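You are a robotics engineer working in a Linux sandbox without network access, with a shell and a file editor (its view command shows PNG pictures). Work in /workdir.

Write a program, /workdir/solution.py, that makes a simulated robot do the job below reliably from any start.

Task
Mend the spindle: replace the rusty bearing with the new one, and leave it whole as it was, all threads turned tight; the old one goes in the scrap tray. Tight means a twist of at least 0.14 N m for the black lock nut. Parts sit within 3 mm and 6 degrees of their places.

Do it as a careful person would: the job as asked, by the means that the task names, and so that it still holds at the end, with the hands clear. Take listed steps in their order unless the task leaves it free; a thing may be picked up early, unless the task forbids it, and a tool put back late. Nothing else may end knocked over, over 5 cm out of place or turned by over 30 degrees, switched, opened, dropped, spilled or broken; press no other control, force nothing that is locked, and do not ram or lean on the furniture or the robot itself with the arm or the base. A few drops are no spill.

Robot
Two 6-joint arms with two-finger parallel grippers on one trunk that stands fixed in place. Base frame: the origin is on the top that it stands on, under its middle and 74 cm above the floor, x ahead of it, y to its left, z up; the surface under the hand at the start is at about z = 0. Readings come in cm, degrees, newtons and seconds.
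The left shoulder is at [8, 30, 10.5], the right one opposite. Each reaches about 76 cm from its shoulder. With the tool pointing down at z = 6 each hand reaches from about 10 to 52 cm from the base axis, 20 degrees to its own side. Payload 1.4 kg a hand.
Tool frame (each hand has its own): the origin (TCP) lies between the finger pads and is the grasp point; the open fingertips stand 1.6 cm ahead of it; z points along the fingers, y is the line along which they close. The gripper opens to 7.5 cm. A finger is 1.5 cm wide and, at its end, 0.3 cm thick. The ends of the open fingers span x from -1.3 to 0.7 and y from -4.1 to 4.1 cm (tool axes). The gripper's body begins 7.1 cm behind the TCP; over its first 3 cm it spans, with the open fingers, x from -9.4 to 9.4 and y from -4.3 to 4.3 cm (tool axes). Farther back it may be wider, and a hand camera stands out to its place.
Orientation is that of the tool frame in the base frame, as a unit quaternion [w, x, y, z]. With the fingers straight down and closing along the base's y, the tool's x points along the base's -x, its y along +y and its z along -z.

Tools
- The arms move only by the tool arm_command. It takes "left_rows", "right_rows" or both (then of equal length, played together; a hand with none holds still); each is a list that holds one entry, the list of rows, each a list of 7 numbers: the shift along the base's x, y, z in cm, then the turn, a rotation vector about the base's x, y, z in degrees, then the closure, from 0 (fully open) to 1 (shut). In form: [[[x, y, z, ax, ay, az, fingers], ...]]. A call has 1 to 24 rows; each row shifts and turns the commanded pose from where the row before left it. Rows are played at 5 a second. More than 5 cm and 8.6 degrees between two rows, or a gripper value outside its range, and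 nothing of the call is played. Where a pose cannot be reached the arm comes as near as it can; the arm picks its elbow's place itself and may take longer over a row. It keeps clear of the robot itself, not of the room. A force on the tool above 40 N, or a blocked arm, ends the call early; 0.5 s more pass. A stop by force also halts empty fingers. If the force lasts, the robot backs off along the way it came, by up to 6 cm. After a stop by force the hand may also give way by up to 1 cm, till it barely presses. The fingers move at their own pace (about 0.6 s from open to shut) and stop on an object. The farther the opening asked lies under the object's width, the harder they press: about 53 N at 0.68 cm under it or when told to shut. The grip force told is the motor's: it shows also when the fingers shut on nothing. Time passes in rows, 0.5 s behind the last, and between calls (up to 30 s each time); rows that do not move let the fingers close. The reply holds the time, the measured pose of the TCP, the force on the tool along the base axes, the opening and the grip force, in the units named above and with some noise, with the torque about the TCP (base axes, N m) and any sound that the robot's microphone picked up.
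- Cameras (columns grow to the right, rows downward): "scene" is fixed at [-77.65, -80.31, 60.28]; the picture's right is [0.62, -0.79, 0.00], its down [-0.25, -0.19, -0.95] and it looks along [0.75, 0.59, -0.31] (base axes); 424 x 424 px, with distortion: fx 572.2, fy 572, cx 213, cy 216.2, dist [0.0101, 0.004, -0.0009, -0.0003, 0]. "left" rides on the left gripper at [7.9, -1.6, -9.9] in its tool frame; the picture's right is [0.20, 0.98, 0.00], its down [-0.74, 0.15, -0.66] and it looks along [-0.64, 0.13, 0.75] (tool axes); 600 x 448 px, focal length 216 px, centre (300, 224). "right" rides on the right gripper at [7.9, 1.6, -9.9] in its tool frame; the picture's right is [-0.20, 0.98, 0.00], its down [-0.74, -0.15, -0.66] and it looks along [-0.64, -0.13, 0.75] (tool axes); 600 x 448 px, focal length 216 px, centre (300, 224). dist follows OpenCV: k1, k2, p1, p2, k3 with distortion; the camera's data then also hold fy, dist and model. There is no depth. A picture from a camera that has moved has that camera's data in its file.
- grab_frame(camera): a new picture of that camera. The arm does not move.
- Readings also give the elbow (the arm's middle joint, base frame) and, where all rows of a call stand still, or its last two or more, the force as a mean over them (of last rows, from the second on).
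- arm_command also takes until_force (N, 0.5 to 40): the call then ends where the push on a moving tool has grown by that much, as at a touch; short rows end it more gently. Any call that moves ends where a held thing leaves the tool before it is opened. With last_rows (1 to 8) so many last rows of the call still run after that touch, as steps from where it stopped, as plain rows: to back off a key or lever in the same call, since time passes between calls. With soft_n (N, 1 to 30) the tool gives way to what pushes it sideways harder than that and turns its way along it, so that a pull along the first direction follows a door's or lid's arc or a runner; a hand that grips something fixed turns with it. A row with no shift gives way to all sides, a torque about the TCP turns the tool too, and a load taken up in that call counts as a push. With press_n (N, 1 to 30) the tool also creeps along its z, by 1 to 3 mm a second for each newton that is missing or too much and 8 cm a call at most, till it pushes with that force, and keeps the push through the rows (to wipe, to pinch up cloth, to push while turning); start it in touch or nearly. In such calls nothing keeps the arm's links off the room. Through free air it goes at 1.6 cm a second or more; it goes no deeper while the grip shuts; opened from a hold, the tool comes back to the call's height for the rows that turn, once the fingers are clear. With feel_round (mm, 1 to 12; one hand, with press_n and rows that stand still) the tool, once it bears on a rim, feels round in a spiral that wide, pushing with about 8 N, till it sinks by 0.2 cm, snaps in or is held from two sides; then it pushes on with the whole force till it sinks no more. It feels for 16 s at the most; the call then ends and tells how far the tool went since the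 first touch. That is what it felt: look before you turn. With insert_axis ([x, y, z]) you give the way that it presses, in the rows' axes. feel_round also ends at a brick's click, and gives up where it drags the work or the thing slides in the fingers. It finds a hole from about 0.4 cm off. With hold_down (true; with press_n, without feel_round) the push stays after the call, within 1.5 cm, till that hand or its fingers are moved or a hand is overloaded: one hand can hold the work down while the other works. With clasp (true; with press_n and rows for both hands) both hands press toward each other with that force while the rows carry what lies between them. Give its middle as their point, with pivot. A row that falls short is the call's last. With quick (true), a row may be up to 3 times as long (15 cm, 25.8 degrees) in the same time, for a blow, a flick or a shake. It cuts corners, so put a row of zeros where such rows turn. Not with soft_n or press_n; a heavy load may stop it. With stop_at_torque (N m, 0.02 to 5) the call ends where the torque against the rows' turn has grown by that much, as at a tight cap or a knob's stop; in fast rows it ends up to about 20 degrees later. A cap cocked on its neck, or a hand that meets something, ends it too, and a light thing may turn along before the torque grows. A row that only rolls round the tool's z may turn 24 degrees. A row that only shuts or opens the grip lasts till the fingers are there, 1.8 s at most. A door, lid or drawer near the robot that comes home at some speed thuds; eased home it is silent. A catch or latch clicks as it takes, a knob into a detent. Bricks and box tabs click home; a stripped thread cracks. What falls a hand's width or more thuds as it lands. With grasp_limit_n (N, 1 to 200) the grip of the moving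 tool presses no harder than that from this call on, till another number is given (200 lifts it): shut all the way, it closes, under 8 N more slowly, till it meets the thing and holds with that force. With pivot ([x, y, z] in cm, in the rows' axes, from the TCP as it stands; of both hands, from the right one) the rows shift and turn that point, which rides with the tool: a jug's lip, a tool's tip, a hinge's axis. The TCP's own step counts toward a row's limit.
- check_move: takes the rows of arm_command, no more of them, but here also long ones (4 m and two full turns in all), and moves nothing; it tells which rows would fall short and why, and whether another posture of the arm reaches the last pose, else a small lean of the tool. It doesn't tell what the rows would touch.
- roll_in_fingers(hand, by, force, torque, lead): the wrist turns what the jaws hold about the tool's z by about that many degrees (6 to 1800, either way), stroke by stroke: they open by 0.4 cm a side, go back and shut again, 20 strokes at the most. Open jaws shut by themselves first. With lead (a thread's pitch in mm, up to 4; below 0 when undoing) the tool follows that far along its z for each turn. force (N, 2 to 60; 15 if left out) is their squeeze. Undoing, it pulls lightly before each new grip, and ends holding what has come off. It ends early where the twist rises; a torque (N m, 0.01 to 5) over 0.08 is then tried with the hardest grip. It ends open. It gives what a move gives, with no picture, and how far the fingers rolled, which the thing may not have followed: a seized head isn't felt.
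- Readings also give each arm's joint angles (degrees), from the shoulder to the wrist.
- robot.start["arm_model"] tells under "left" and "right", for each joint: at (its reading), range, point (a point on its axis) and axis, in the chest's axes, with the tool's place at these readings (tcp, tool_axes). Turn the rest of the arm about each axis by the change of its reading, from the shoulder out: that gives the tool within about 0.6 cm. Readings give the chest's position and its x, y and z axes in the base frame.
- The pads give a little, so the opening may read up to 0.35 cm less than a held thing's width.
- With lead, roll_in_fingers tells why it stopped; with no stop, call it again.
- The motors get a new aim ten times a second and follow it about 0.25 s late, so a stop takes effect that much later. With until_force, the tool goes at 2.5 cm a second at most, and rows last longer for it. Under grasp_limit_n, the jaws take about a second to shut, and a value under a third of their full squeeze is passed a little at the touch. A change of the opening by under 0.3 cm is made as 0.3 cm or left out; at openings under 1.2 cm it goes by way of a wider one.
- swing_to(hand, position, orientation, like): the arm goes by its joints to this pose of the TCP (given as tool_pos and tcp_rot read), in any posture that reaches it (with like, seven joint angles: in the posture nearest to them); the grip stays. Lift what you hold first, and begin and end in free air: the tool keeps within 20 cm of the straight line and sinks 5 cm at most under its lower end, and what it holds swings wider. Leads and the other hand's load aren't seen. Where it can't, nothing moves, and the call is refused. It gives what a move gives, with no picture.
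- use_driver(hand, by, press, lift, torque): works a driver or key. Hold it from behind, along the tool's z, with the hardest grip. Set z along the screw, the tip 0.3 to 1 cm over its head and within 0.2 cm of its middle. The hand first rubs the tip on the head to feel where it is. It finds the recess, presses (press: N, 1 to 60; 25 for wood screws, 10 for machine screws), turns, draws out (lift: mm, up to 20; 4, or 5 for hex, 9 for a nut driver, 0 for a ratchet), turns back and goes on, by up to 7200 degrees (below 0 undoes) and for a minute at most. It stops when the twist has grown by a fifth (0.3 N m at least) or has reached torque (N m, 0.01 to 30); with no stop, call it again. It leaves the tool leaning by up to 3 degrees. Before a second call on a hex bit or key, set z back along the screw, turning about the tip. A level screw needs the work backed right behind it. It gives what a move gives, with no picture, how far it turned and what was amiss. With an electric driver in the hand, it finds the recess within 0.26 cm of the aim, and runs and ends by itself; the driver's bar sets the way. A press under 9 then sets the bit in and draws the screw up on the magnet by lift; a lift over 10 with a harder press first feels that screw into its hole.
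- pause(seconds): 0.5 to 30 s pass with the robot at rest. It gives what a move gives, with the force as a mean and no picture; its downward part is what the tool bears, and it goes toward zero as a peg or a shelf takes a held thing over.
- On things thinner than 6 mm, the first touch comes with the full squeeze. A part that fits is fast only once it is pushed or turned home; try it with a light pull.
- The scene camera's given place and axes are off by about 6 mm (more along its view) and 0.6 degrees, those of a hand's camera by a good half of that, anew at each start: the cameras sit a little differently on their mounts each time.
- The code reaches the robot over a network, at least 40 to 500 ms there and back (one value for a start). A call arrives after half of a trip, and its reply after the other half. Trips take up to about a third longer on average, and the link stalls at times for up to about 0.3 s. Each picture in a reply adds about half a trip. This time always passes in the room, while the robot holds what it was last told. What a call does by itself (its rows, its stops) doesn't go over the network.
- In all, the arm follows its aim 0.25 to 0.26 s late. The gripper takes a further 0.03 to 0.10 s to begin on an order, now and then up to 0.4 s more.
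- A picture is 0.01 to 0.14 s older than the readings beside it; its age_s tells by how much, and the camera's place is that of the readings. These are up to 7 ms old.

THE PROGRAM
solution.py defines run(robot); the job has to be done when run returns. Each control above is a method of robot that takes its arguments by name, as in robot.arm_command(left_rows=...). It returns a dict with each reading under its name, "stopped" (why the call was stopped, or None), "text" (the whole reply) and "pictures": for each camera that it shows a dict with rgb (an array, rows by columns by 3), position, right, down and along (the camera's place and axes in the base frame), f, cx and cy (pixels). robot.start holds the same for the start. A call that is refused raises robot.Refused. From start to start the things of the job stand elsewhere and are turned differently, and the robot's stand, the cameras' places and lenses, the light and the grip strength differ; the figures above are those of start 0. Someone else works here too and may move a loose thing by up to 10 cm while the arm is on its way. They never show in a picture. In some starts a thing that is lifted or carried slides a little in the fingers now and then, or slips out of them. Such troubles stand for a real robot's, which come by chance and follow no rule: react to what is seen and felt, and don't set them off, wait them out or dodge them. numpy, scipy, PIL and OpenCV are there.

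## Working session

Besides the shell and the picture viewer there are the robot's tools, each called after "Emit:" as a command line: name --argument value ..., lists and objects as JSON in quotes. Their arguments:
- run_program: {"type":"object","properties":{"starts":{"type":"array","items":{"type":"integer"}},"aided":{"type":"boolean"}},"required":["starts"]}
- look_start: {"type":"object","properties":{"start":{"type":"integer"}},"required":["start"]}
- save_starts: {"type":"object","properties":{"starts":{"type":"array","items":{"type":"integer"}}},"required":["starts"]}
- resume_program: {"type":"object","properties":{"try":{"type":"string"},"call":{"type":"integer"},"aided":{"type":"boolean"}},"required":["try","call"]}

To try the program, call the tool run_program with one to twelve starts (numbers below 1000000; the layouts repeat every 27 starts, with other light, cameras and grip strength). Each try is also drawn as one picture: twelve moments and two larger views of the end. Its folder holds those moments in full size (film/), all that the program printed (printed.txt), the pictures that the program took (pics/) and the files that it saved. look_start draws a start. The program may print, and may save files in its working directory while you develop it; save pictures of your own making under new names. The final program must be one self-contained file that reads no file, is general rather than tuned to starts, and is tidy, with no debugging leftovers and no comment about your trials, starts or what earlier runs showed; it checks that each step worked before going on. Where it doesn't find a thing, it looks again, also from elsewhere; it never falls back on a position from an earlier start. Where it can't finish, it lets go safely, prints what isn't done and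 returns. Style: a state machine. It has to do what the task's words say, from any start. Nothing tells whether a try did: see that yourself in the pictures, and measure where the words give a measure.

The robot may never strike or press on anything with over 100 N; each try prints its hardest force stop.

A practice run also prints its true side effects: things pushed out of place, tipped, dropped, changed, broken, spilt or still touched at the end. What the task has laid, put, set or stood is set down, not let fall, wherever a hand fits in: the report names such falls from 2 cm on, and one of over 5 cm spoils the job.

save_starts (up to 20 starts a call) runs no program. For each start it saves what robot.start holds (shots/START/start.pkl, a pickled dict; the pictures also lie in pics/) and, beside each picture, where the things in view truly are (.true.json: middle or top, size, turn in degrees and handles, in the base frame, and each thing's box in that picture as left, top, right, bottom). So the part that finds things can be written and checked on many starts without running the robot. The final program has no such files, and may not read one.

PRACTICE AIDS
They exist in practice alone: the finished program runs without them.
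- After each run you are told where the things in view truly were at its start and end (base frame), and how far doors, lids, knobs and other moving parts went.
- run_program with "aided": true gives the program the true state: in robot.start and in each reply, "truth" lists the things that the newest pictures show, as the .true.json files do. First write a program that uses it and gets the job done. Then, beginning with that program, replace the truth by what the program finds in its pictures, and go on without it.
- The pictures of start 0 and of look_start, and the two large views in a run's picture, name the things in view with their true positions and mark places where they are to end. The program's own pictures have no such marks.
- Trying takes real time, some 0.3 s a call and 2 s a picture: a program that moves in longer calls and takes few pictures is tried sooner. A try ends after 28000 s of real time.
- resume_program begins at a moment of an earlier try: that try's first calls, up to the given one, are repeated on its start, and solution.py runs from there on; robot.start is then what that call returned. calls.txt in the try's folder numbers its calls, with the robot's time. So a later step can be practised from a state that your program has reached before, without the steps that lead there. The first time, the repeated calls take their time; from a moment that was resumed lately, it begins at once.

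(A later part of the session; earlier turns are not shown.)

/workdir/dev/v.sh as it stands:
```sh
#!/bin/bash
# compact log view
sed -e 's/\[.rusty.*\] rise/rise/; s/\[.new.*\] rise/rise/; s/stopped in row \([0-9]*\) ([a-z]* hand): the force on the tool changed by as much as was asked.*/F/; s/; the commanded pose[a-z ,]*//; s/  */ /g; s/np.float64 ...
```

View /tmp/v.png

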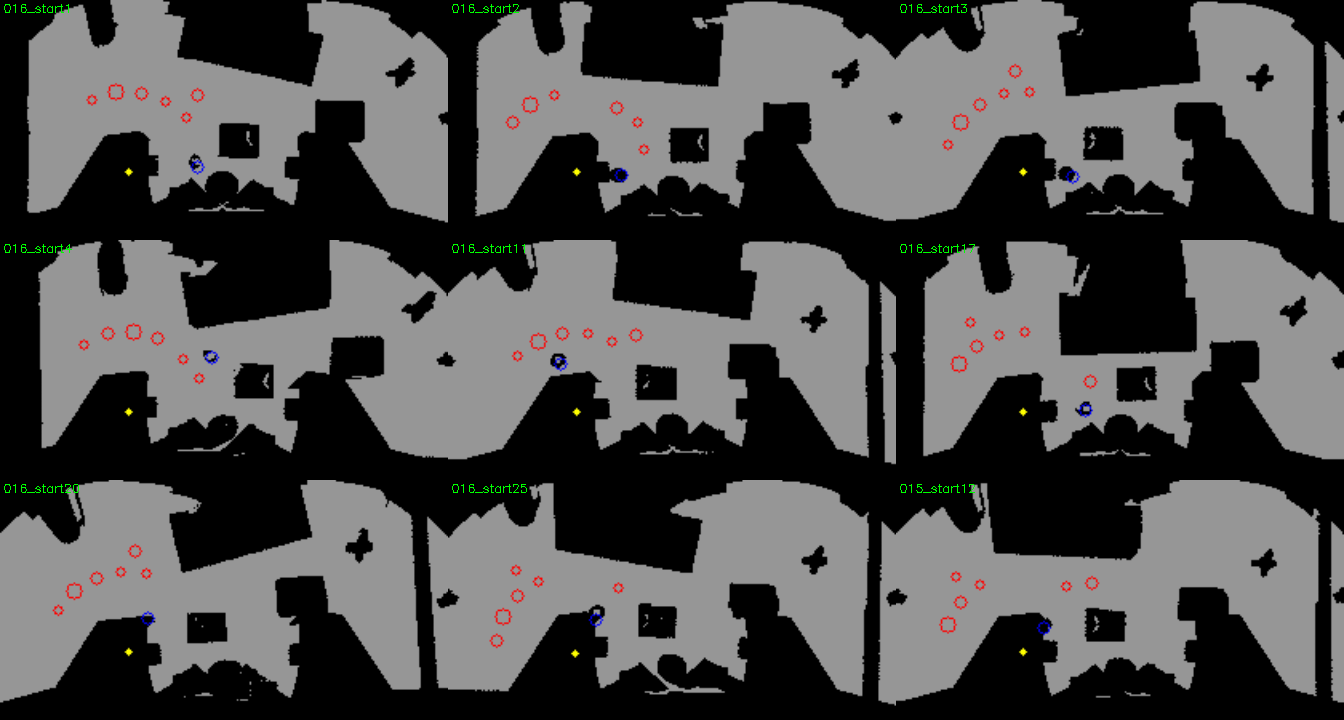

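Emit:
run_program --starts '[24,17,7,3,25,28,5,9,13,21,22,26]' --aided true

```text
start 24: the program ran to its end; ended at 1046 s after 558 calls; force stops 0; side effects: none; picture: runs/017_start24/film.png
truly, at the start (base frame, cm): new bearing middle [12.7, 13.6, 0.7], turned -10.0 degrees; steel spacer sleeve middle [14.0, -5.0, 9.3], turned -90.0 degrees; red bearing middle [14.0, -5.0, 10.6], turned -90.0 degrees; black flinger ring middle [14.0, -5.0, 11.7], turned -90.0 degrees; toothed pulley middle [14.0, -5.0, 12.9], turned -90.0 degrees; brass thrust collar middle [14.0, -5.0, 14.1], turned -90.0 degrees; black lock nut middle [14.0, -5.0, 15.2], turned -90.0 degrees; rusty bearing middle [14.0, -5.0, 7.9], turned -90.0 degrees; oil can middle [47.0, 40.0, 9.3], turned -90.0 degrees; scrap tray middle [21.0, -35.0, 1.5], turned -90.0 degrees; yellow-marked valve body middle [34.5, -53.0, 2.5], turned -90.0 degrees; leaflet middle [37.5, 3.3, 13.3], turned -90.0 degrees
truly, at the end (base frame, cm): new bearing middle [14.0, -5.0, 7.9], turned -58.0 degrees; steel spacer sleeve middle [14.0, -5.0, 9.3], turned -110.0 degrees; red bearing middle [14.0, -5.0, 10.6], turned -134.0 degrees; black flinger ring middle [14.0, -5.0, 11.7], turned -141.0 degrees; toothed pulley middle [14.0, -5.0, 12.9], turned -141.0 degrees; brass thrust collar middle [14.0, -5.0, 14.1], turned -138.0 degrees; black lock nut middle [14.0, -5.0, 15.2], turned 172.0 degrees; rusty bearing middle [20.9, -35.1, 1.1], turned 140.0 degrees; scrap top [21.0, -35.0, 0.4], turned -90.0 degrees; scrap tray middle [21.0, -35.0, 1.5], turned -90.0 degrees; oil can middle [47.0, 40.0, 9.3], turned -90.0 degrees; yellow-marked valve body middle [34.5, -53.0, 2.5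], turned -90.0 degrees; leaflet middle [37.5, 3.3, 13.3], turned -90.0 degrees
The spindle is mended and the rusty bearing is in the scrap tray.

start 17: the program ran to its end; ended at 892 s after 525 calls; force stops 0; side effects: none; picture: runs/017_start17/film.png
truly, at the start (base frame, cm): new bearing middle [6.9, 10.6, 0.7], turned -30.0 degrees; steel spacer sleeve middle [14.0, -5.0, 9.3], turned -90.0 degrees; red bearing middle [14.0, -5.0, 10.6], turned -90.0 degrees; black flinger ring middle [14.0, -5.0, 11.7], turned -90.0 degrees; toothed pulley middle [14.0, -5.0, 12.9], turned -90.0 degrees; brass thrust collar middle [14.0, -5.0, 14.1], turned -90.0 degrees; black lock nut middle [14.0, -5.0, 15.2], turned -90.0 degrees; rusty bearing middle [14.0, -5.0, 7.9], turned -90.0 degrees; scrap top [21.0, -35.0, 0.4], turned -90.0 degrees; oil can middle [47.0, 40.0, 9.3], turned -90.0 degrees; scrap tray middle [21.0, -35.0, 1.5], turned -90.0 degrees; yellow-marked valve body middle [34.5, -53.0, 2.5], turned -90.0 degrees; leaflet middle [33.3, -2.7, 13.3], turned -89.0 degrees
truly, at the end (base frame, cm): new bearing middle [14.0, -5.0, 7.9], turned -41.0 degrees; steel spacer sleeve middle [14.0, -5.0, 9.3], turned -95.0 degrees; red bearing middle [14.0, -5.0, 10.6], turned -174.0 degrees; black flinger ring middle [14.0, -5.0, 11.7], turned -177.0 degrees; toothed pulley middle [14.0, -5.0, 12.9], turned -178.0 degrees; brass thrust collar middle [14.0, -5.0, 14.1], turned -180.0 degrees; black lock nut middle [14.0, -5.0, 15.2], turned -168.0 degrees; rusty bearing middle [20.6, -35.2, 1.1], turned 158.0 degrees; scrap top [21.0, -35.0, 0.4], turned -90.0 degrees; scrap tray middle [21.0, -35.0, 1.5], turned -90.0 degrees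; oil can middle [47.0, 40.0, 9.3], turned -90.0 degrees; leaflet middle [33.3, -2.7, 13.3], turned -89.0 degrees; yellow-marked valve body middle [34.5, -53.0, 2.5], turned -90.0 degrees
pick: the lock nut has left the fingers
The spindle is mended and the rusty bearing is in the scrap tray.

start 7: the program ran to its end; ended at 877 s after 544 calls; force stops 0; side effects: none; picture: runs/017_start7/film.png
truly, at the start (base frame, cm): new bearing middle [17.6, 7.9, 0.7], turned -54.0 degrees; steel spacer sleeve middle [14.0, -10.0, 9.3], turned -90.0 degrees; red bearing middle [14.0, -10.0, 10.6], turned -90.0 degrees; black flinger ring middle [14.0, -10.0, 11.7], turned -90.0 degrees; toothed pulley middle [14.0, -10.0, 12.9], turned -90.0 degrees; brass thrust collar middle [14.0, -10.0, 14.1], turned -90.0 degrees; black lock nut middle [14.0, -10.0, 15.2], turned -90.0 degrees; rusty bearing middle [14.0, -10.0, 7.9], turned -90.0 degrees; oil can middle [47.0, 35.0, 9.3], turned -90.0 degrees; scrap tray middle [21.0, -40.0, 1.5], turned -90.0 degrees; leaflet middle [47.7, -4.0, 13.3], turned -79.0 degrees; yellow-marked valve body middle [34.5, -58.0, 2.5], turned -90.0 degrees
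truly, at the end (base frame, cm): new bearing middle [14.0, -10.0, 7.9], turned -71.0 degrees; steel spacer sleeve middle [14.0, -10.0, 9.3], turned -96.0 degrees; red bearing middle [14.0, -10.0, 10.6], turned 175.0 degrees; black flinger ring middle [14.0, -10.0, 11.7], turned 179.0 degrees; toothed pulley middle [14.0, -10.0, 12.9], turned -161.0 degrees; brass thrust collar middle [14.0, -10.0, 14.1], turned -172.0 degrees; black lock nut middle [14.0, -10.0, 15.2], turned 171.0 degrees; rusty bearing middle [20.6, -40.0, 1.1], turned 152.0 degrees; scrap top [21.0, -40.0, 0.4], turned -90.0 degrees; scrap tray middle [21.0, -40.0, 1.5], turned -90.0 degrees; oil can middle [47.0, 35.0, 9.3], turned -90.0 degrees; yellow-marked valve body middle [34.5, -58.0, 2.5], turned -90.0 degrees; leaflet middle [47.7, -4.0, 13.3], turned -79.0 degrees
The spindle is mended and the rusty bearing is in the scrap tray.

start 3: the program ran to its end; ended at 832 s after 388 calls; force stops 0; side effects: none; picture: runs/017_start3/film.png
truly, at the start (base frame, cm): new bearing middle [4.9, 14.9, 0.7], turned -21.0 degrees; steel spacer sleeve middle [14.0, 5.0, 9.3], turned -90.0 degrees; red bearing middle [14.0, 5.0, 10.6], turned -90.0 degrees; black flinger ring middle [14.0, 5.0, 11.7], turned -90.0 degrees; toothed pulley middle [14.0, 5.0, 12.9], turned -90.0 degrees; brass thrust collar middle [14.0, 5.0, 14.1], turned -90.0 degrees; black lock nut middle [14.0, 5.0, 15.2], turned -90.0 degrees; rusty bearing middle [14.0, 5.0, 7.9], turned -90.0 degrees; scrap top [21.0, -25.0, 0.4], turned -90.0 degrees; scrap tray middle [21.0, -25.0, 1.5], turned -90.0 degrees; yellow-marked valve body middle [34.5, -43.0, 2.5], turned -90.0 degrees; oil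 can middle [47.0, 50.0, 9.3], turned -90.0 degrees; leaflet middle [40.8, -3.0, 13.3], turned -82.0 degrees
truly, at the end (base frame, cm): new bearing middle [4.9, 14.9, 0.7], turned -21.0 degrees; steel spacer sleeve middle [11.6, -8.2, 0.7], turned -90.0 degrees; red bearing middle [27.1, -11.9, 0.6], turned -126.0 degrees; black flinger ring middle [35.1, -32.7, 0.5], turned -172.0 degrees; toothed pulley middle [25.6, -4.1, 0.8], turned -114.0 degrees; brass thrust collar middle [22.6, -49.6, 0.4], turned 142.0 degrees; black lock nut middle [19.7, -9.4, 0.6], turned 147.0 degrees; rusty bearing middle [51.0, 49.4, 0.7], turned 5.0 degrees; scrap top [21.0, -25.0, 0.4], turned -90.0 degrees; scrap tray middle [21.0, -25.0, 1.5], turned -90.0 degrees; yellow-marked valve body middle [34.5, -43.0, 2.5], turned -90.0 degrees; oil can middle [42.9, 50.0, 9.3], turned -63.0 degrees; leaflet middle [40.8, -3.0, 13.3], turned -82.0 degrees
scrap: the rusty bearing is not where it was laid
find_part: the left arm was stopped on its way
find_part: a pose is out of the left arm's reach
find_part: a pose is out of the left arm's reach
find_part: a pose is out of the left arm's reach
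find_part: a pose is out of the left arm's reach
find_part: a pose is out of the left arm's reach
Not done: the rusty bearing is not in the scrap tray; the new bearing is not on the spindle; the spacer sleeve is not on the spindle; the red bearing is not on the spindle; the flinger ring is not on the spindle; the toothed pulley is not on the spindle; the thrust collar is not on the spindle; the lock nut is not on the spindle; the lock nut has not been tightened.

start 25: the program ran to its end; ended at 1027 s after 569 calls; force stops 0; side effects: none; picture: runs/017_start25/film.png
truly, at the start (base frame, cm): new bearing middle [16.1, 23.9, 0.7], turned 75.0 degrees; steel spacer sleeve middle [14.0, 5.0, 9.3], turned -90.0 degrees; red bearing middle [14.0, 5.0, 10.6], turned -90.0 degrees; black flinger ring middle [14.0, 5.0, 11.7], turned -90.0 degrees; toothed pulley middle [14.0, 5.0, 12.9], turned -90.0 degrees; brass thrust collar middle [14.0, 5.0, 14.1], turned -90.0 degrees; black lock nut middle [14.0, 5.0, 15.2], turned -90.0 degrees; rusty bearing middle [14.0, 5.0, 7.9], turned -90.0 degrees; yellow-marked valve body middle [34.5, -43.0, 2.5], turned -90.0 degrees; leaflet middle [41.6, 14.6, 13.3], turned -99.0 degrees; scrap tray middle [21.0, -25.0, 1.5], turned -90.0 degrees; oil can middle [47.0, 50.0, 9.3], turned -90.0 degrees
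truly, at the end (base frame, cm): new bearing middle [14.0, 5.0, 7.9], turned 6.0 degrees; steel spacer sleeve middle [14.0, 5.0, 9.3], turned -88.0 degrees; red bearing middle [14.0, 5.0, 10.6], turned -88.0 degrees; black flinger ring middle [14.0, 5.0, 11.7], turned -85.0 degrees; toothed pulley middle [14.0, 5.0, 12.9], turned -83.0 degrees; brass thrust collar middle [14.0, 5.0, 14.1], turned -84.0 degrees; black lock nut middle [14.0, 5.0, 15.2], turned 163.0 degrees; rusty bearing middle [21.0, -25.2, 1.1], turned -169.0 degrees; scrap top [21.0, -25.0, 0.4], turned -90.0 degrees; scrap tray middle [21.0, -25.0, 1.5], turned -90.0 degrees; yellow-marked valve body middle [34.5, -43.0, 2.5], turned -90.0 degrees; leaflet middle [41.6, 14.6, 13.3], turned -99.0 degrees; oil can middle [47.0, 50.0, 9.3], turned -90.0 degrees
pick: the fingers did not get round the new bearing
The spindle is mended and the rusty bearing is in the scrap tray.

start 28: the program ran to its end; ended at 935 s after 517 calls; force stops 0; side effects: none; picture: runs/017_start28/film.png
truly, at the start (base frame, cm): new bearing middle [7.5, 8.2, 0.7], turned 159.0 degrees; steel spacer sleeve middle [14.0, -5.0, 9.3], turned -90.0 degrees; red bearing middle [14.0, -5.0, 10.6], turned -90.0 degrees; black flinger ring middle [14.0, -5.0, 11.7], turned -90.0 degrees; toothed pulley middle [14.0, -5.0, 12.9], turned -90.0 degrees; brass thrust collar middle [14.0, -5.0, 14.1], turned -90.0 degrees; black lock nut middle [14.0, -5.0, 15.2], turned -90.0 degrees; rusty bearing middle [14.0, -5.0, 7.9], turned -90.0 degrees; scrap top [21.0, -35.0, 0.4], turned -90.0 degrees; oil can middle [47.0, 40.0, 9.3], turned -90.0 degrees; scrap tray middle [21.0, -35.0, 1.5], turned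 -90.0 degrees; leaflet middle [45.0, -8.4, 13.3], turned -102.0 degrees; yellow-marked valve body middle [34.5, -53.0, 2.5], turned -90.0 degrees
truly, at the end (base frame, cm): new bearing middle [14.0, -5.0, 7.9], turned 138.0 degrees; steel spacer sleeve middle [14.0, -5.0, 9.3], turned -103.0 degrees; red bearing middle [14.0, -5.0, 10.6], turned 65.0 degrees; black flinger ring middle [14.0, -5.0, 11.7], turned 65.0 degrees; toothed pulley middle [14.0, -5.0, 12.9], turned 25.0 degrees; brass thrust collar middle [14.0, -5.0, 14.1], turned 25.0 degrees; black lock nut middle [14.0, -5.0, 15.2], turned 173.0 degrees; rusty bearing middle [20.9, -34.9, 1.1], turned 159.0 degrees; scrap top [21.0, -35.0, 0.4], turned -90.0 degrees; scrap tray middle [21.0, -35.0, 1.5], turned -90.0 degrees; oil can middle [47.0, 40.0, 9.3], turned -90.0 degrees; yellow-marked valve body middle [34.5, -53.0, 2.5], turned -90.0 degrees; leaflet middle [45.0, -8.4, 13.3], turned -102.0 degrees
pick: the left arm was stopped on its way
The spindle is mended and the rusty bearing is in the scrap tray.

start 5: the program ran to its end; ended at 189 s after 107 calls; force stops 0; side effects: none; picture: runs/017_start5/film.png
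truly, at the start (base frame, cm): new bearing middle [17.4, 18.2, 0.7], turned 57.0 degrees; steel spacer sleeve middle [14.0, 5.0, 9.3], turned -90.0 degrees; red bearing middle [14.0, 5.0, 10.6], turned -90.0 degrees; black flinger ring middle [14.0, 5.0, 11.7], turned -90.0 degrees; toothed pulley middle [14.0, 5.0, 12.9], turned -90.0 degrees; brass thrust collar middle [14.0, 5.0, 14.1], turned -90.0 degrees; black lock nut middle [14.0, 5.0, 15.2], turned -90.0 degrees; rusty bearing middle [14.0, 5.0, 7.9], turned -90.0 degrees; scrap top [21.0, -25.0, 0.4], turned -90.0 degrees; yellow-marked valve body middle [34.5, -43.0, 2.5], turned -90.0 degrees; oil can middle [47.0, 50.0, 9.3], turned -90.0 degrees; scrap tray middle [21.0, -25.0, 1.5], turned -90.0 degrees; leaflet middle [45.5, 0.4, 13.3], turned -92.0 degrees
truly, at the end (base frame, cm): new bearing middle [17.4, 18.2, 0.7], turned 57.0 degrees; steel spacer sleeve middle [14.0, 5.0, 9.3], turned -90.0 degrees; red bearing middle [14.0, 5.0, 10.6], turned -90.0 degrees; black flinger ring middle [14.0, 5.0, 11.7], turned -90.0 degrees; toothed pulley middle [14.0, 5.0, 12.9], turned -90.0 degrees; brass thrust collar middle [14.0, 5.0, 14.1], turned -90.0 degrees; black lock nut middle [14.0, 5.0, 15.7], turned 148.0 degrees; rusty bearing middle [14.0, 5.0, 7.9], turned -90.0 degrees; scrap top [21.0, -25.0, 0.4], turned -90.0 degrees; scrap tray middle [21.0, -25.0, 1.5], turned -90.0 degrees; yellow-marked valve body middle [34.5, -43.0, 2.5], turned -90.0 degrees; oil can middle [47.0, 50.0, 9.3], turned -90.0 degrees; leaflet middle [45.5, 0.4, 13.3], turned -92.0 degrees
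calibrate: the left arm could not be calibrated
unscrew: the spindle does not look as expected
unscrew: the spindle does not look as expected
unscrew: the spindle does not look as expected
unscrew: the spindle does not look as expected
unscrew: the spindle does not look as expected
unscrew: the spindle does not look as expected
Not done: the rusty bearing is not in the scrap tray; the new bearing is not on the spindle; the lock nut has not been tightened.

start 9: the program ran to its end; ended at 842 s after 482 calls; force stops 0; side effects: none; picture: runs/017_start9/film.png
truly, at the start (base frame, cm): new bearing middle [10.5, 15.0, 0.7], turned -56.0 degrees; steel spacer sleeve middle [14.0, -5.0, 9.3], turned -90.0 degrees; red bearing middle [14.0, -5.0, 10.6], turned -90.0 degrees; black flinger ring middle [14.0, -5.0, 11.7], turned -90.0 degrees; toothed pulley middle [14.0, -5.0, 12.9], turned -90.0 degrees; brass thrust collar middle [14.0, -5.0, 14.1], turned -90.0 degrees; black lock nut middle [14.0, -5.0, 15.2], turned -90.0 degrees; rusty bearing middle [14.0, -5.0, 7.9], turned -90.0 degrees; scrap top [21.0, -35.0, 0.4], turned -90.0 degrees; oil can middle [47.0, 40.0, 9.3], turned -90.0 degrees; scrap tray middle [21.0, -35.0, 1.5], turned -90.0 degrees; yellow-marked valve body middle [34.5, -53.0, 2.5], turned -90.0 degrees; leaflet middle [41.5, 3.0, 13.3], turned -94.0 degrees
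truly, at the end (base frame, cm): new bearing middle [14.0, -5.0, 7.9], turned -94.0 degrees; steel spacer sleeve middle [14.0, -5.0, 9.3], turned -90.0 degrees; red bearing middle [14.0, -5.0, 10.6], turned -90.0 degrees; black flinger ring middle [14.0, -5.0, 11.7], turned -92.0 degrees; toothed pulley middle [14.0, -5.0, 12.9], turned -91.0 degrees; brass thrust collar middle [14.0, -5.0, 14.1], turned -91.0 degrees; black lock nut middle [14.0, -5.0, 15.2], turned 161.0 degrees; rusty bearing middle [20.9, -35.1, 1.1], turned 143.0 degrees; scrap top [21.0, -35.0, 0.4], turned -90.0 degrees; scrap tray middle [21.0, -35.0, 1.5], turned -90.0 degrees; yellow-marked valve body middle [34.5, -53.0, 2.5], turned -90.0 degrees; leaflet middle [41.5, 3.0, 13.3], turned -94.0 degrees
The spindle is mended and the rusty bearing is in the scrap tray.

start 13: the program ran to its end; ended at 916 s after 523 calls; force stops 0; side effects: none; picture: runs/017_start13/film.png
truly, at the start (base frame, cm): new bearing middle [16.7, 19.4, 0.7], turned -171.0 degrees; steel spacer sleeve middle [14.0, 5.0, 9.3], turned -90.0 degrees; red bearing middle [14.0, 5.0, 10.6], turned -90.0 degrees; black flinger ring middle [14.0, 5.0, 11.7], turned -90.0 degrees; toothed pulley middle [14.0, 5.0, 12.9], turned -90.0 degrees; black lock nut middle [14.0, 5.0, 15.2], turned -90.0 degrees; rusty bearing middle [14.0, 5.0, 7.9], turned -90.0 degrees; scrap top [21.0, -25.0, 0.4], turned -90.0 degrees; yellow-marked valve body middle [34.5, -43.0, 2.5], turned -90.0 degrees; scrap tray middle [21.0, -25.0, 1.5], turned -90.0 degrees; oil can middle [47.0, 50.0, 9.3], turned -90.0 degrees; leaflet middle [42.0, -5.2, 13.3], turned -100.0 degrees
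truly, at the end (base frame, cm): new bearing middle [14.0, 5.0, 7.9], turned 125.0 degrees; black flinger ring middle [14.0, 5.0, 11.7], turned -86.0 degrees; toothed pulley middle [14.0, 5.0, 12.9], turned -87.0 degrees; brass thrust collar middle [14.0, 5.0, 14.1], turned -89.0 degrees; black lock nut middle [14.0, 5.0, 15.2], turned 168.0 degrees; rusty bearing middle [20.7, -25.1, 1.1], turned 176.0 degrees; scrap top [21.0, -25.0, 0.4], turned -90.0 degrees; scrap tray middle [21.0, -25.0, 1.5], turned -90.0 degrees; yellow-marked valve body middle [34.5, -43.0, 2.5], turned -90.0 degrees; leaflet middle [42.0, -5.2, 13.3], turned -100.0 degrees; oil can middle [47.0, 50.0, 9.3], turned -90.0 degrees
pick: the spacer sleeve is not where it was
The spindle is mended and the rusty bearing is in the scrap tray.

start 21: the program ran to its end; ended at 867 s after 512 calls; force stops 0; side effects: none; picture: runs/017_start21/film.png
truly, at the start (base frame, cm): new bearing middle [22.4, 15.3, 0.7], turned 26.0 degrees; steel spacer sleeve middle [14.0, 5.0, 9.3], turned -90.0 degrees; red bearing middle [14.0, 5.0, 10.6], turned -90.0 degrees; black flinger ring middle [14.0, 5.0, 11.7], turned -90.0 degrees; toothed pulley middle [14.0, 5.0, 12.9], turned -90.0 degrees; brass thrust collar middle [14.0, 5.0, 14.1], turned -90.0 degrees; black lock nut middle [14.0, 5.0, 15.2], turned -90.0 degrees; rusty bearing middle [14.0, 5.0, 7.9], turned -90.0 degrees; yellow-marked valve body middle [34.5, -43.0, 2.5], turned -90.0 degrees; oil can middle [47.0, 50.0, 9.3], turned -90.0 degrees; leaflet middle [46.4, 9.0, 13.3], turned -102.0 degrees; scrap tray middle [21.0, -25.0, 1.5], turned -90.0 degrees
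truly, at the end (base frame, cm): new bearing middle [14.0, 5.0, 7.9], turned 0.0 degrees; steel spacer sleeve middle [14.0, 5.0, 9.3], turned -90.0 degrees; red bearing middle [14.0, 5.0, 10.6], turned -88.0 degrees; black flinger ring middle [14.0, 5.0, 11.7], turned -87.0 degrees; toothed pulley middle [14.0, 5.0, 12.9], turned -88.0 degrees; brass thrust collar middle [14.0, 5.0, 14.1], turned -90.0 degrees; black lock nut middle [14.0, 5.0, 15.2], turned 167.0 degrees; rusty bearing middle [21.0, -25.2, 1.1], turned 177.0 degrees; scrap top [21.0, -25.0, 0.4], turned -90.0 degrees; scrap tray middle [21.0, -25.0, 1.5], turned -90.0 degrees; yellow-marked valve body middle [34.5, -43.0, 2.5], turned -90.0 degrees; leaflet middle [46.4, 9.0, 13.3], turned -102.0 degrees; oil can middle [47.0, 50.0, 9.3], turned -90.0 degrees
pick: the red bearing is not where it was
The spindle is mended and the rusty bearing is in the scrap tray.

start 22: the program ran to its end; ended at 889 s after 521 calls; force stops 0; side effects: none; picture: runs/017_start22/film.png
truly, at the start (base frame, cm): new bearing middle [23.7, 15.6, 0.7], turned -34.0 degrees; steel spacer sleeve middle [14.0, 5.0, 9.3], turned -90.0 degrees; red bearing middle [14.0, 5.0, 10.6], turned -90.0 degrees; black flinger ring middle [14.0, 5.0, 11.7], turned -90.0 degrees; toothed pulley middle [14.0, 5.0, 12.9], turned -90.0 degrees; brass thrust collar middle [14.0, 5.0, 14.1], turned -90.0 degrees; black lock nut middle [14.0, 5.0, 15.2], turned -90.0 degrees; rusty bearing middle [14.0, 5.0, 7.9], turned -90.0 degrees; scrap top [21.0, -25.0, 0.4], turned -90.0 degrees; yellow-marked valve body middle [34.5, -43.0, 2.5], turned -90.0 degrees; leaflet middle [41.6, 13.9, 13.3], turned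 -93.0 degrees; scrap tray middle [21.0, -25.0, 1.5], turned -90.0 degrees; oil can middle [47.0, 50.0, 9.3], turned -90.0 degrees
truly, at the end (base frame, cm): new bearing middle [14.0, 5.0, 7.9], turned -67.0 degrees; black flinger ring middle [14.0, 5.0, 11.7], turned -87.0 degrees; toothed pulley middle [14.0, 5.0, 12.9], turned -86.0 degrees; brass thrust collar middle [14.0, 5.0, 14.1], turned -88.0 degrees; black lock nut middle [14.0, 5.0, 15.2], turned 161.0 degrees; rusty bearing middle [21.0, -25.2, 1.1], turned 175.0 degrees; scrap top [21.0, -25.0, 0.4], turned -90.0 degrees; scrap tray middle [21.0, -25.0, 1.5], turned -90.0 degrees; yellow-marked valve body middle [34.5, -43.0, 2.5], turned -90.0 degrees; leaflet middle [41.6, 13.9, 13.3], turned -93.0 degrees; oil can middle [47.0, 50.0, 9.3], turned -90.0 degrees
The spindle is mended and the rusty bearing is in the scrap tray.

start 26: the program ran to its end; ended at 957 s after 498 calls; force stops 0; side effects: none; picture: runs/017_start26/film.png
truly, at the start (base frame, cm): new bearing middle [28.0, 19.4, 0.7], turned 155.0 degrees; steel spacer sleeve middle [14.0, -5.0, 9.3], turned -90.0 degrees; red bearing middle [14.0, -5.0, 10.6], turned -90.0 degrees; black flinger ring middle [14.0, -5.0, 11.7], turned -90.0 degrees; toothed pulley middle [14.0, -5.0, 12.9], turned -90.0 degrees; brass thrust collar middle [14.0, -5.0, 14.1], turned -90.0 degrees; black lock nut middle [14.0, -5.0, 15.2], turned -90.0 degrees; rusty bearing middle [14.0, -5.0, 7.9], turned -90.0 degrees; scrap top [21.0, -35.0, 0.4], turned -90.0 degrees; oil can middle [47.0, 40.0, 9.3], turned -90.0 degrees; scrap tray middle [21.0, -35.0, 1.5], turned -90.0 degrees; leaflet middle [44.9, -17.1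, 13.3], turned -101.0 degrees; yellow-marked valve body middle [34.5, -53.0, 2.5], turned -90.0 degrees
truly, at the end (base frame, cm): new bearing middle [14.0, -5.0, 7.9], turned 103.0 degrees; steel spacer sleeve middle [14.0, -5.0, 9.3], turned -92.0 degrees; red bearing middle [14.0, -5.0, 10.6], turned -92.0 degrees; black flinger ring middle [14.0, -5.0, 11.7], turned -92.0 degrees; toothed pulley middle [14.0, -5.0, 12.9], turned -87.0 degrees; brass thrust collar middle [14.0, -5.0, 14.1], turned -92.0 degrees; black lock nut middle [14.0, -5.0, 15.2], turned 166.0 degrees; rusty bearing middle [20.8, -35.1, 1.1], turned 137.0 degrees; scrap top [21.0, -35.0, 0.4], turned -90.0 degrees; scrap tray middle [21.0, -35.0, 1.5], turned -90.0 degrees; leaflet middle [44.9, -17.1, 13.3], turned -101.0 degrees; oil can middle [47.0, 40.0, 9.3], turned -90.0 degrees; yellow-marked valve body middle [34.5, -53.0, 2.5], turned -90.0 degrees
park: the left arm was stopped on its way
The spindle is mended and the rusty bearing is in the scrap tray.
```

```bash
cd /workdir; echo "--- 3"; bash dev/v.sh runs/017_start3/log.txt | grep -E "tray|^==|!!!|STOP" | cut -c1-200 | sed -n '1,8p;20,42p'; echo "--- 5";  bash dev/v.sh runs/017_start5/log.txt | cut -c1-150 | head -70 | grep -v settle; for s in 25 28 26; do echo "--- $s"; bash dev/v.sh runs/017_start$s/log.txt | grep -B6 -A4 '^!!! [a-z]' | cut -c1-230; done
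```

```text
--- 3
== retract call 0 t 0.0 left rise 0.00 load None cpu 1
== find_spindle call 6 t 13.7 left rise 0.00 load None cpu 1
== calibrate call 8 t 17.2 left rise 0.00 load None cpu 1
 tray [50.8 48.66 0.21] -58 sup 0.58/81 [21.0, -25.0, 1.5]
== calibrate call 22 t 38.1 left rise 0.00 load None cpu 3
== unscrew call 37 t 65.3 right rise 0.00 load None cpu 4
== take_off call 78 t 181.5 left rise 0.90 load None cpu 5
== park call 88 t 198.3 right rise 0.00 load lock nut cpu 5
== scrap call 203 t 418.3 left [] rise 0.00 load rusty bearing cpu 13
 in_tray True [50.8 48.66 0.4] 24.0 40.0
 in_tray True [50.8 48.66 0.4] 31.0 31.0
!!! scrap: the rusty bearing is not where it was laid
== recover call 220 t 447.8 left [] rise 0.00 load None cpu 14
== find_part call 222 t 451.5 left [] rise 0.00 load None cpu 14
 STOP 227 None ['left hand out of reach, approached as far as the arm can: row 7 (row 7: joint 4 at its end (1 is at the shoulder); short by 2.3 cm and 6.0 degrees)']
!!! find_part: the left arm was stopped on its way
== recover call 227 t 462.9 left [] rise 0.00 load None cpu 15
== find_part call 229 t 465.8 left [] rise 0.00 load None cpu 15
!!! find_part: a pose is out of the left arm's reach
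== recover call 259 t 533.6 left [] rise 0.00 load None cpu 24
== find_part call 261 t 537.4 left [] rise 0.00 load None cpu 24
!!! find_part: a pose is out of the left arm's reach
== recover call 291 t 606.5 left [] rise 0.00 load None cpu 32
== find_part call 293 t 610.2 left [] rise 0.00 load None cpu 32
!!! find_part: a pose is out of the left arm's reach
== recover call 323 t 678.9 left [] rise 0.00 load None cpu 40
== find_part call 325 t 682.5 left [] rise 0.00 load None cpu 40
!!! find_part: a pose is out of the left arm's reach
== recover call 355 t 752.0 left [] rise 0.00 load None cpu 48
== find_part call 357 t 755.8 left [] rise 0.00 load None cpu 48
!!! find_part: a pose is out of the left arm's reach
--- 5
 mount left True
 mount right True
== retract call 0 t 0.0 left rise 0.00 load None cpu 1
== find_spindle call 6 t 13.7 left rise 0.00 load None cpu 1
frame keys ['stopped', 'text', 'taken', 'truth', 'pictures']
 spindle 8 True sup 0.61/777 [-1.38 -0.12 -0.21 -0.86 0.24 2.94] S [13.98 3.73 -2.74]
 spindle 8 True sup 0.61/777 [0. -0.25 -0.22 -0.9 0.2 0.2] S [13.97 3.64 -2.83]
 spindle 8 True sup 0.62/777 [0.04 -0.31 -0.21 -0.91 0.22 0.1] S [13.95 3.63 -2.82]
== calibrate call 8 t 17.1 left rise 0.00 load None cpu 1
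 spindle 10 True sup 0.61/800 [0.03 0.09 -0.01 0.16 -0.32 0.17] S [14.08 3.67 -2.06]
 spindle 12 True sup 0.56/757 [-0.16 -0.12 -0.01 0.14 -0.15 -0.04] S [14.37 3.75 -0.65]
 spindle 14 False sup 0.41/566 [0.1 -0.14 -0.02 0.01 0.25 0.3] S [14.37 3.75 -0.65]
 spindle 16 False sup 0.48/752 [-0.11 -0.17 -0.09 0.13 -0.34 -0.39] S [14.37 3.75 -0.65]
!!! calibrate: the left arm could not be calibrated
== recover call 16 t 27.3 left rise 0.00 load None cpu 1
 slide 18 True 25 miss [0. 0. 0.01] tcp-S [-2.37 1.39 19.92] lag [0.05 0.03 0.1] F [0.5 2.7 -2.6] w 7.49/0
== find_spindle call 18 t 30.2 left rise 0.00 load None cpu 1
 spindle 21 False sup 0.20/822 [-2.93 3.07 -0.29 -1.15 0.36 -6.06] S [-2.47 5.06 15.]
 spindle 21 False sup 0.22/354 [1.28 -0.54 0.12 1.9 -0.51 0.46] S [15.53 -21.94 0.]
 spindle 21 False sup 0.20/689 [2.22 -1.48 -0.03 2.2 5.36 -0.92] S [20.53 -20.94 -90.]
 spindle 24 True sup 0.63/773 [-0.74 -0.26 -0.15 -1.01 0.15 2.97] S [13.82 4.34 -2.59]
 spindle 24 True sup 0.63/773 [0.05 -0.28 -0.15 -1.01 0.12 0.39] S [13.76 4.32 -2.79]
 spindle 24 True sup 0.62/773 [0.07 -0.29 -0.15 -1.01 0.12 0.19] S [13.75 4.32 -2.81]
== calibrate call 24 t 43.4 left rise 0.00 load None cpu 2
 spindle 26 True sup 0.60/798 [0.02 0.68 0.03 0.31 -0.26 -0.01] S [14.16 4.48 0.65]
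 spindle 28 True sup 0.57/752 [-0.02 -0.09 -0.11 0.25 -0.32 -0.17] S [14.29 4.4 0.82]
 spindle 30 True sup 0.53/574 [0.23 -0.1 -0.06 0.11 -0.26 0.31] S [14.11 4.43 0.22]
 spindle 32 True sup 0.51/752 [-0.11 -0.08 -0.01 0.16 -0.15 -0.37] S [14.2 4.41 0.2]
 match 34 new bearing [17.64 17.82 0.] from [17.22 17.76 0.] rate 0.87 sup 0.78/190 true [17.4 18.2 0.] tilt 0
 tray [50.41 48.06 0.17] -57 sup 0.60/77 [21.0, -25.0, 1.5]
== calibrate call 38 t 62.6 left rise 0.00 load None cpu 3
 spindle 41 True sup 0.64/749 [0.17 -0.98 0.18 -1.75 -2.41 -0.65] S [14.28 4.47 0.43]
 spindle 43 True sup 0.65/765 [-0.27 0.02 -0.06 -0.2 0.02 0.17] S [14.17 4.48 0.2]
 spindle 45 True sup 0.64/679 [-0.28 0.04 -0.04 0. 0.37 0.32] S [14.1 4.49 0.04]
 spindle 47 True sup 0.65/738 [0.21 0.04 -0.07 0.18 -0.38 0.24] S [14.14 4.53 0.15]
== unscrew call 53 t 87.5 right rise 0.00 load None cpu 4
 spindle 56 True sup 0.54/679 [0.04 -0. 0.01 0.14 -0.11 0.09] S [14.13 4.55 0.15]
 slide 57 True 15 miss [-0.03 -0.03 0.17] tcp-S [-0.03 -0.03 15.97] lag [-0.14 -0.17 0.01] F [-0.5 1.9 -0.8] w 5.81/0
 spindle 58 True sup 0.54/668 [0.07 -0.07 -0.01 -0.23 -0.2 0.16] S [14.13 4.57 0.16]
 shaft 58 lock nut [0. 0.08 14.5] rate 0.70 true [14. 5. 14.6] tilt 0
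 stroke 219 True rise 0.09 tcp-S [-0.2 0.31 15.7] lag [0.22 -0.32 0.14] F [2.9 -1.9 3.2] w 3.69/45 Tz -0.12
 stroke 220 True rise 0.18 tcp-S [-0.33 0.25 15.72] lag [0.36 -0.26 0.2] F [2.1 -3.5 1.7] w 3.61/41 Tz -0.04
 stroke 219 True rise 0.27 tcp-S [-0.16 0.32 15.82] lag [0.19 -0.32 0.17] F [1. -2.8 1.8] w 3.69/25 Tz -0.06
 spindle 65 False sup 0.49/682 [0.03 -0.18 -0.02 -0.28 -0.18 -0.] S [14.13 4.57 0.16]
 spindle 66 False sup 0.49/682 [0.04 -0.16 0.02 -0.32 -0.15 0.01] S [14.13 4.57 0.16]
!!! unscrew: the spindle does not look as expected
== recover call 66 t 119.8 left rise 0.27 load None cpu 4
 slide 68 True 25 miss [-0.1 0.14 -0.15] tcp-S [-0.29 0.41 19.15] lag [0.03 -0.03 0.59] F [-1.1 -0.6 -2.9] w 5.28/0
== unscrew call 68 t 124.3 left rise 0.27 load None cpu 4
 spindle 70 False sup 0.48/682 [0.02 -0.01 -0.03 0.19 -0.19 0.15] S [14.13 4.57 0.16]
 spindle 71 False sup 0.50/682 [0.02 -0.01 -0.03 0.19 -0.19 0.16] S [14.13 4.57 0.16]
!!! unscrew: the spindle does not look as expected
== recover call 71 t 128.6 left rise 0.27 load None cpu 4
 slide 73 True 25 miss [-0.02 0.03 -0.02] tcp-S [-0.22 0.11 19.28] lag [-0.06 0.07 0.3] F [0.6 -2.3 0.6] w 6.57/0
== unscrew call 73 t 132.1 left rise 0.27 load None cpu 4
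 spindle 75 True sup 0.54/686 [-0.04 -0.04 -0.04 0.17 -0.22 -0.07] S [14.12 4.57 0.18]
 slide 77 True 15 miss [0.05 -0.04 0.24] tcp-S [0.05 -0.04 16.27] lag [0.33 -0.05 0.] F [-0.3 3.3 -1.2] w 5.78/0
 spindle 78 True sup 0.54/669 [0.01 -0.07 -0.01 -0.27 0.1 0.05] S [14.13 4.57 0.15]
 shaft 78 lock nut [0. 0. 14.85] rate 0.68 true [14. 5. 14.8] tilt 0
 stroke 220 True rise 0.34 tcp-S [-0.39 0.16 15.94] lag [0.2 -0.27 0.18] F [-0.8 -0.1 -0.5] w 3.69/30 Tz -0.14
 stroke 219 True rise 0.43 tcp-S [-0.25 0.27 16.04] lag [0.06 -0.39 0.16] F [2.3 -2.9 2.1] w 3.61/23 Tz -0.1
 stroke 220 True rise 0.52 tcp-S [-0.29 0.27 16.08] lag [0.1 -0.39 0.2] F [2.3 -1.4 2.1] w 3.65/24 Tz -0.06
--- 25
 slide 245 False 12 miss [0.3 0.02 2.81] tcp [17.17 23.33 4.88] lag [0. 0. 0.] F [2.1 -1.4 2.7] w 6.54/0
 STOP 246 None ["left hand out of reach, approached as far as the arm can: row 1 (row 1: the arm would meet the robot's body; short by 1.7 cm and 1.0 degrees)"]
 STOP 247 None ["left hand out of reach, approached as far as the arm can: row 1 (row 1: the arm would meet the robot's body; short by 1.7 cm and 1.0 degrees)"]
 STOP 248 None ["left hand out of reach, approached as far as the arm can: row 1 (row 1: the arm would meet the robot's body; short by 1.7 cm and 1.0 degrees)"]
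 STOP 249 None ["left hand out of reach, approached as far as the arm can: row 1 (row 1: the arm would meet the robot's body; short by 1.7 cm and 1.0 degrees)"]
 settle 249 4 miss [0.3 0.03 2.79]
!!! pick: the fingers did not get round the new bearing
== recover call 249 t 479.3 left [] rise 0.00 load None cpu 14
 slide 251 True 25 miss [-0.05 0.02 -0.16] tcp [17.16 23.25 4.84] lag [0.04 0.06 0.35] F [1.1 -0.8 0.9] w 7.32/0
== pick call 251 t 482.5 left [] rise 0.00 load None cpu 14
 plan (12, (35.0)) call 264
--- 28
 in_tray True [21.24 -35.74 0.37] 40.0 40.0
== pick call 227 t 442.7 right [] rise 0.00 load None cpu 14
 plan (25, (0.0)) call 230
 match 232 new bearing [9.08 8.2 0.29] from [9.15 8.03 -0.2] rate 0.84 sup 0.79/190 true [7.5 8.2 0.] tilt 0
 STOP 233 None ["left hand out of reach, approached as far as the arm can: row 4 (row 4: the arm would meet the robot's body; short by 0.4 cm and 0.0 degrees)"]
 slide 233 False None miss [0.25 -0.15 0.31] tcp [9.26 8.56 5.73] lag [0. 0. 0.] F [-0.7 -3.4 2.7] w 6.49/0
!!! pick: the left arm was stopped on its way
== recover call 233 t 454.5 left [] rise 0.00 load None cpu 15
 slide 235 True 25 miss [0. 0.01 -0.01] tcp [9.25 8.59 5.7] lag [0. -0.03 0.04] F [-0.2 -0.4 1.1] w 7.29/0
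== pick call 235 t 457.5 left [] rise 0.00 load None cpu 15
 plan (25, (20.0)) call 238
--- 26
 slide 124 True 14 miss [0. 0.11 -0.16] load-S [0.01 0.11 16.94] lag [-0.05 -0.1 0.12] F [-0.5 3.5 -3.3] w 4.38/54
 held 125 True rate 0.82 sup 0.79/97 [-0.02 -0.01 0.13 -1.27] p [0.13 -0.01 1.15] pitch 24.1 load-S [-0.01 0.11 17.08] lag [-0.05 -0.1 0.12] F [-0.5 3.5 -3.3] w 4.38/54 true [14. -4.9 16.9] tilt 0
== park call 125 t 272.4 left rise 0.00 load toothed pulley cpu 8
 plan (array([29.5, 11.5, 0.]), (0.0)) call 126
 STOP 127 stopped in row 7 (left hand): the held thing left the tool['heard: thud']
 slide 127 False None miss [-18.88 -2.64 9.58] load [10.42 8.7 17.59] lag [0. 0. 0.] F [-0.6 -0.3 -0.1] w 3.50/0
!!! park: the left arm was stopped on its way
== recover call 127 t 276.0 left rise 0.00 load toothed pulley cpu 8
 spans toothed pulley 3.5
 slide 129 True 25 miss [0.01 -0. -0.] tcp [10.35 9.09 19.48] lag [-0.01 0. 0.] F [-0.2 -0.1 -0.6] w 4.30/0
== find_part call 129 t 279.1 left rise 0.00 load None cpu 9
```

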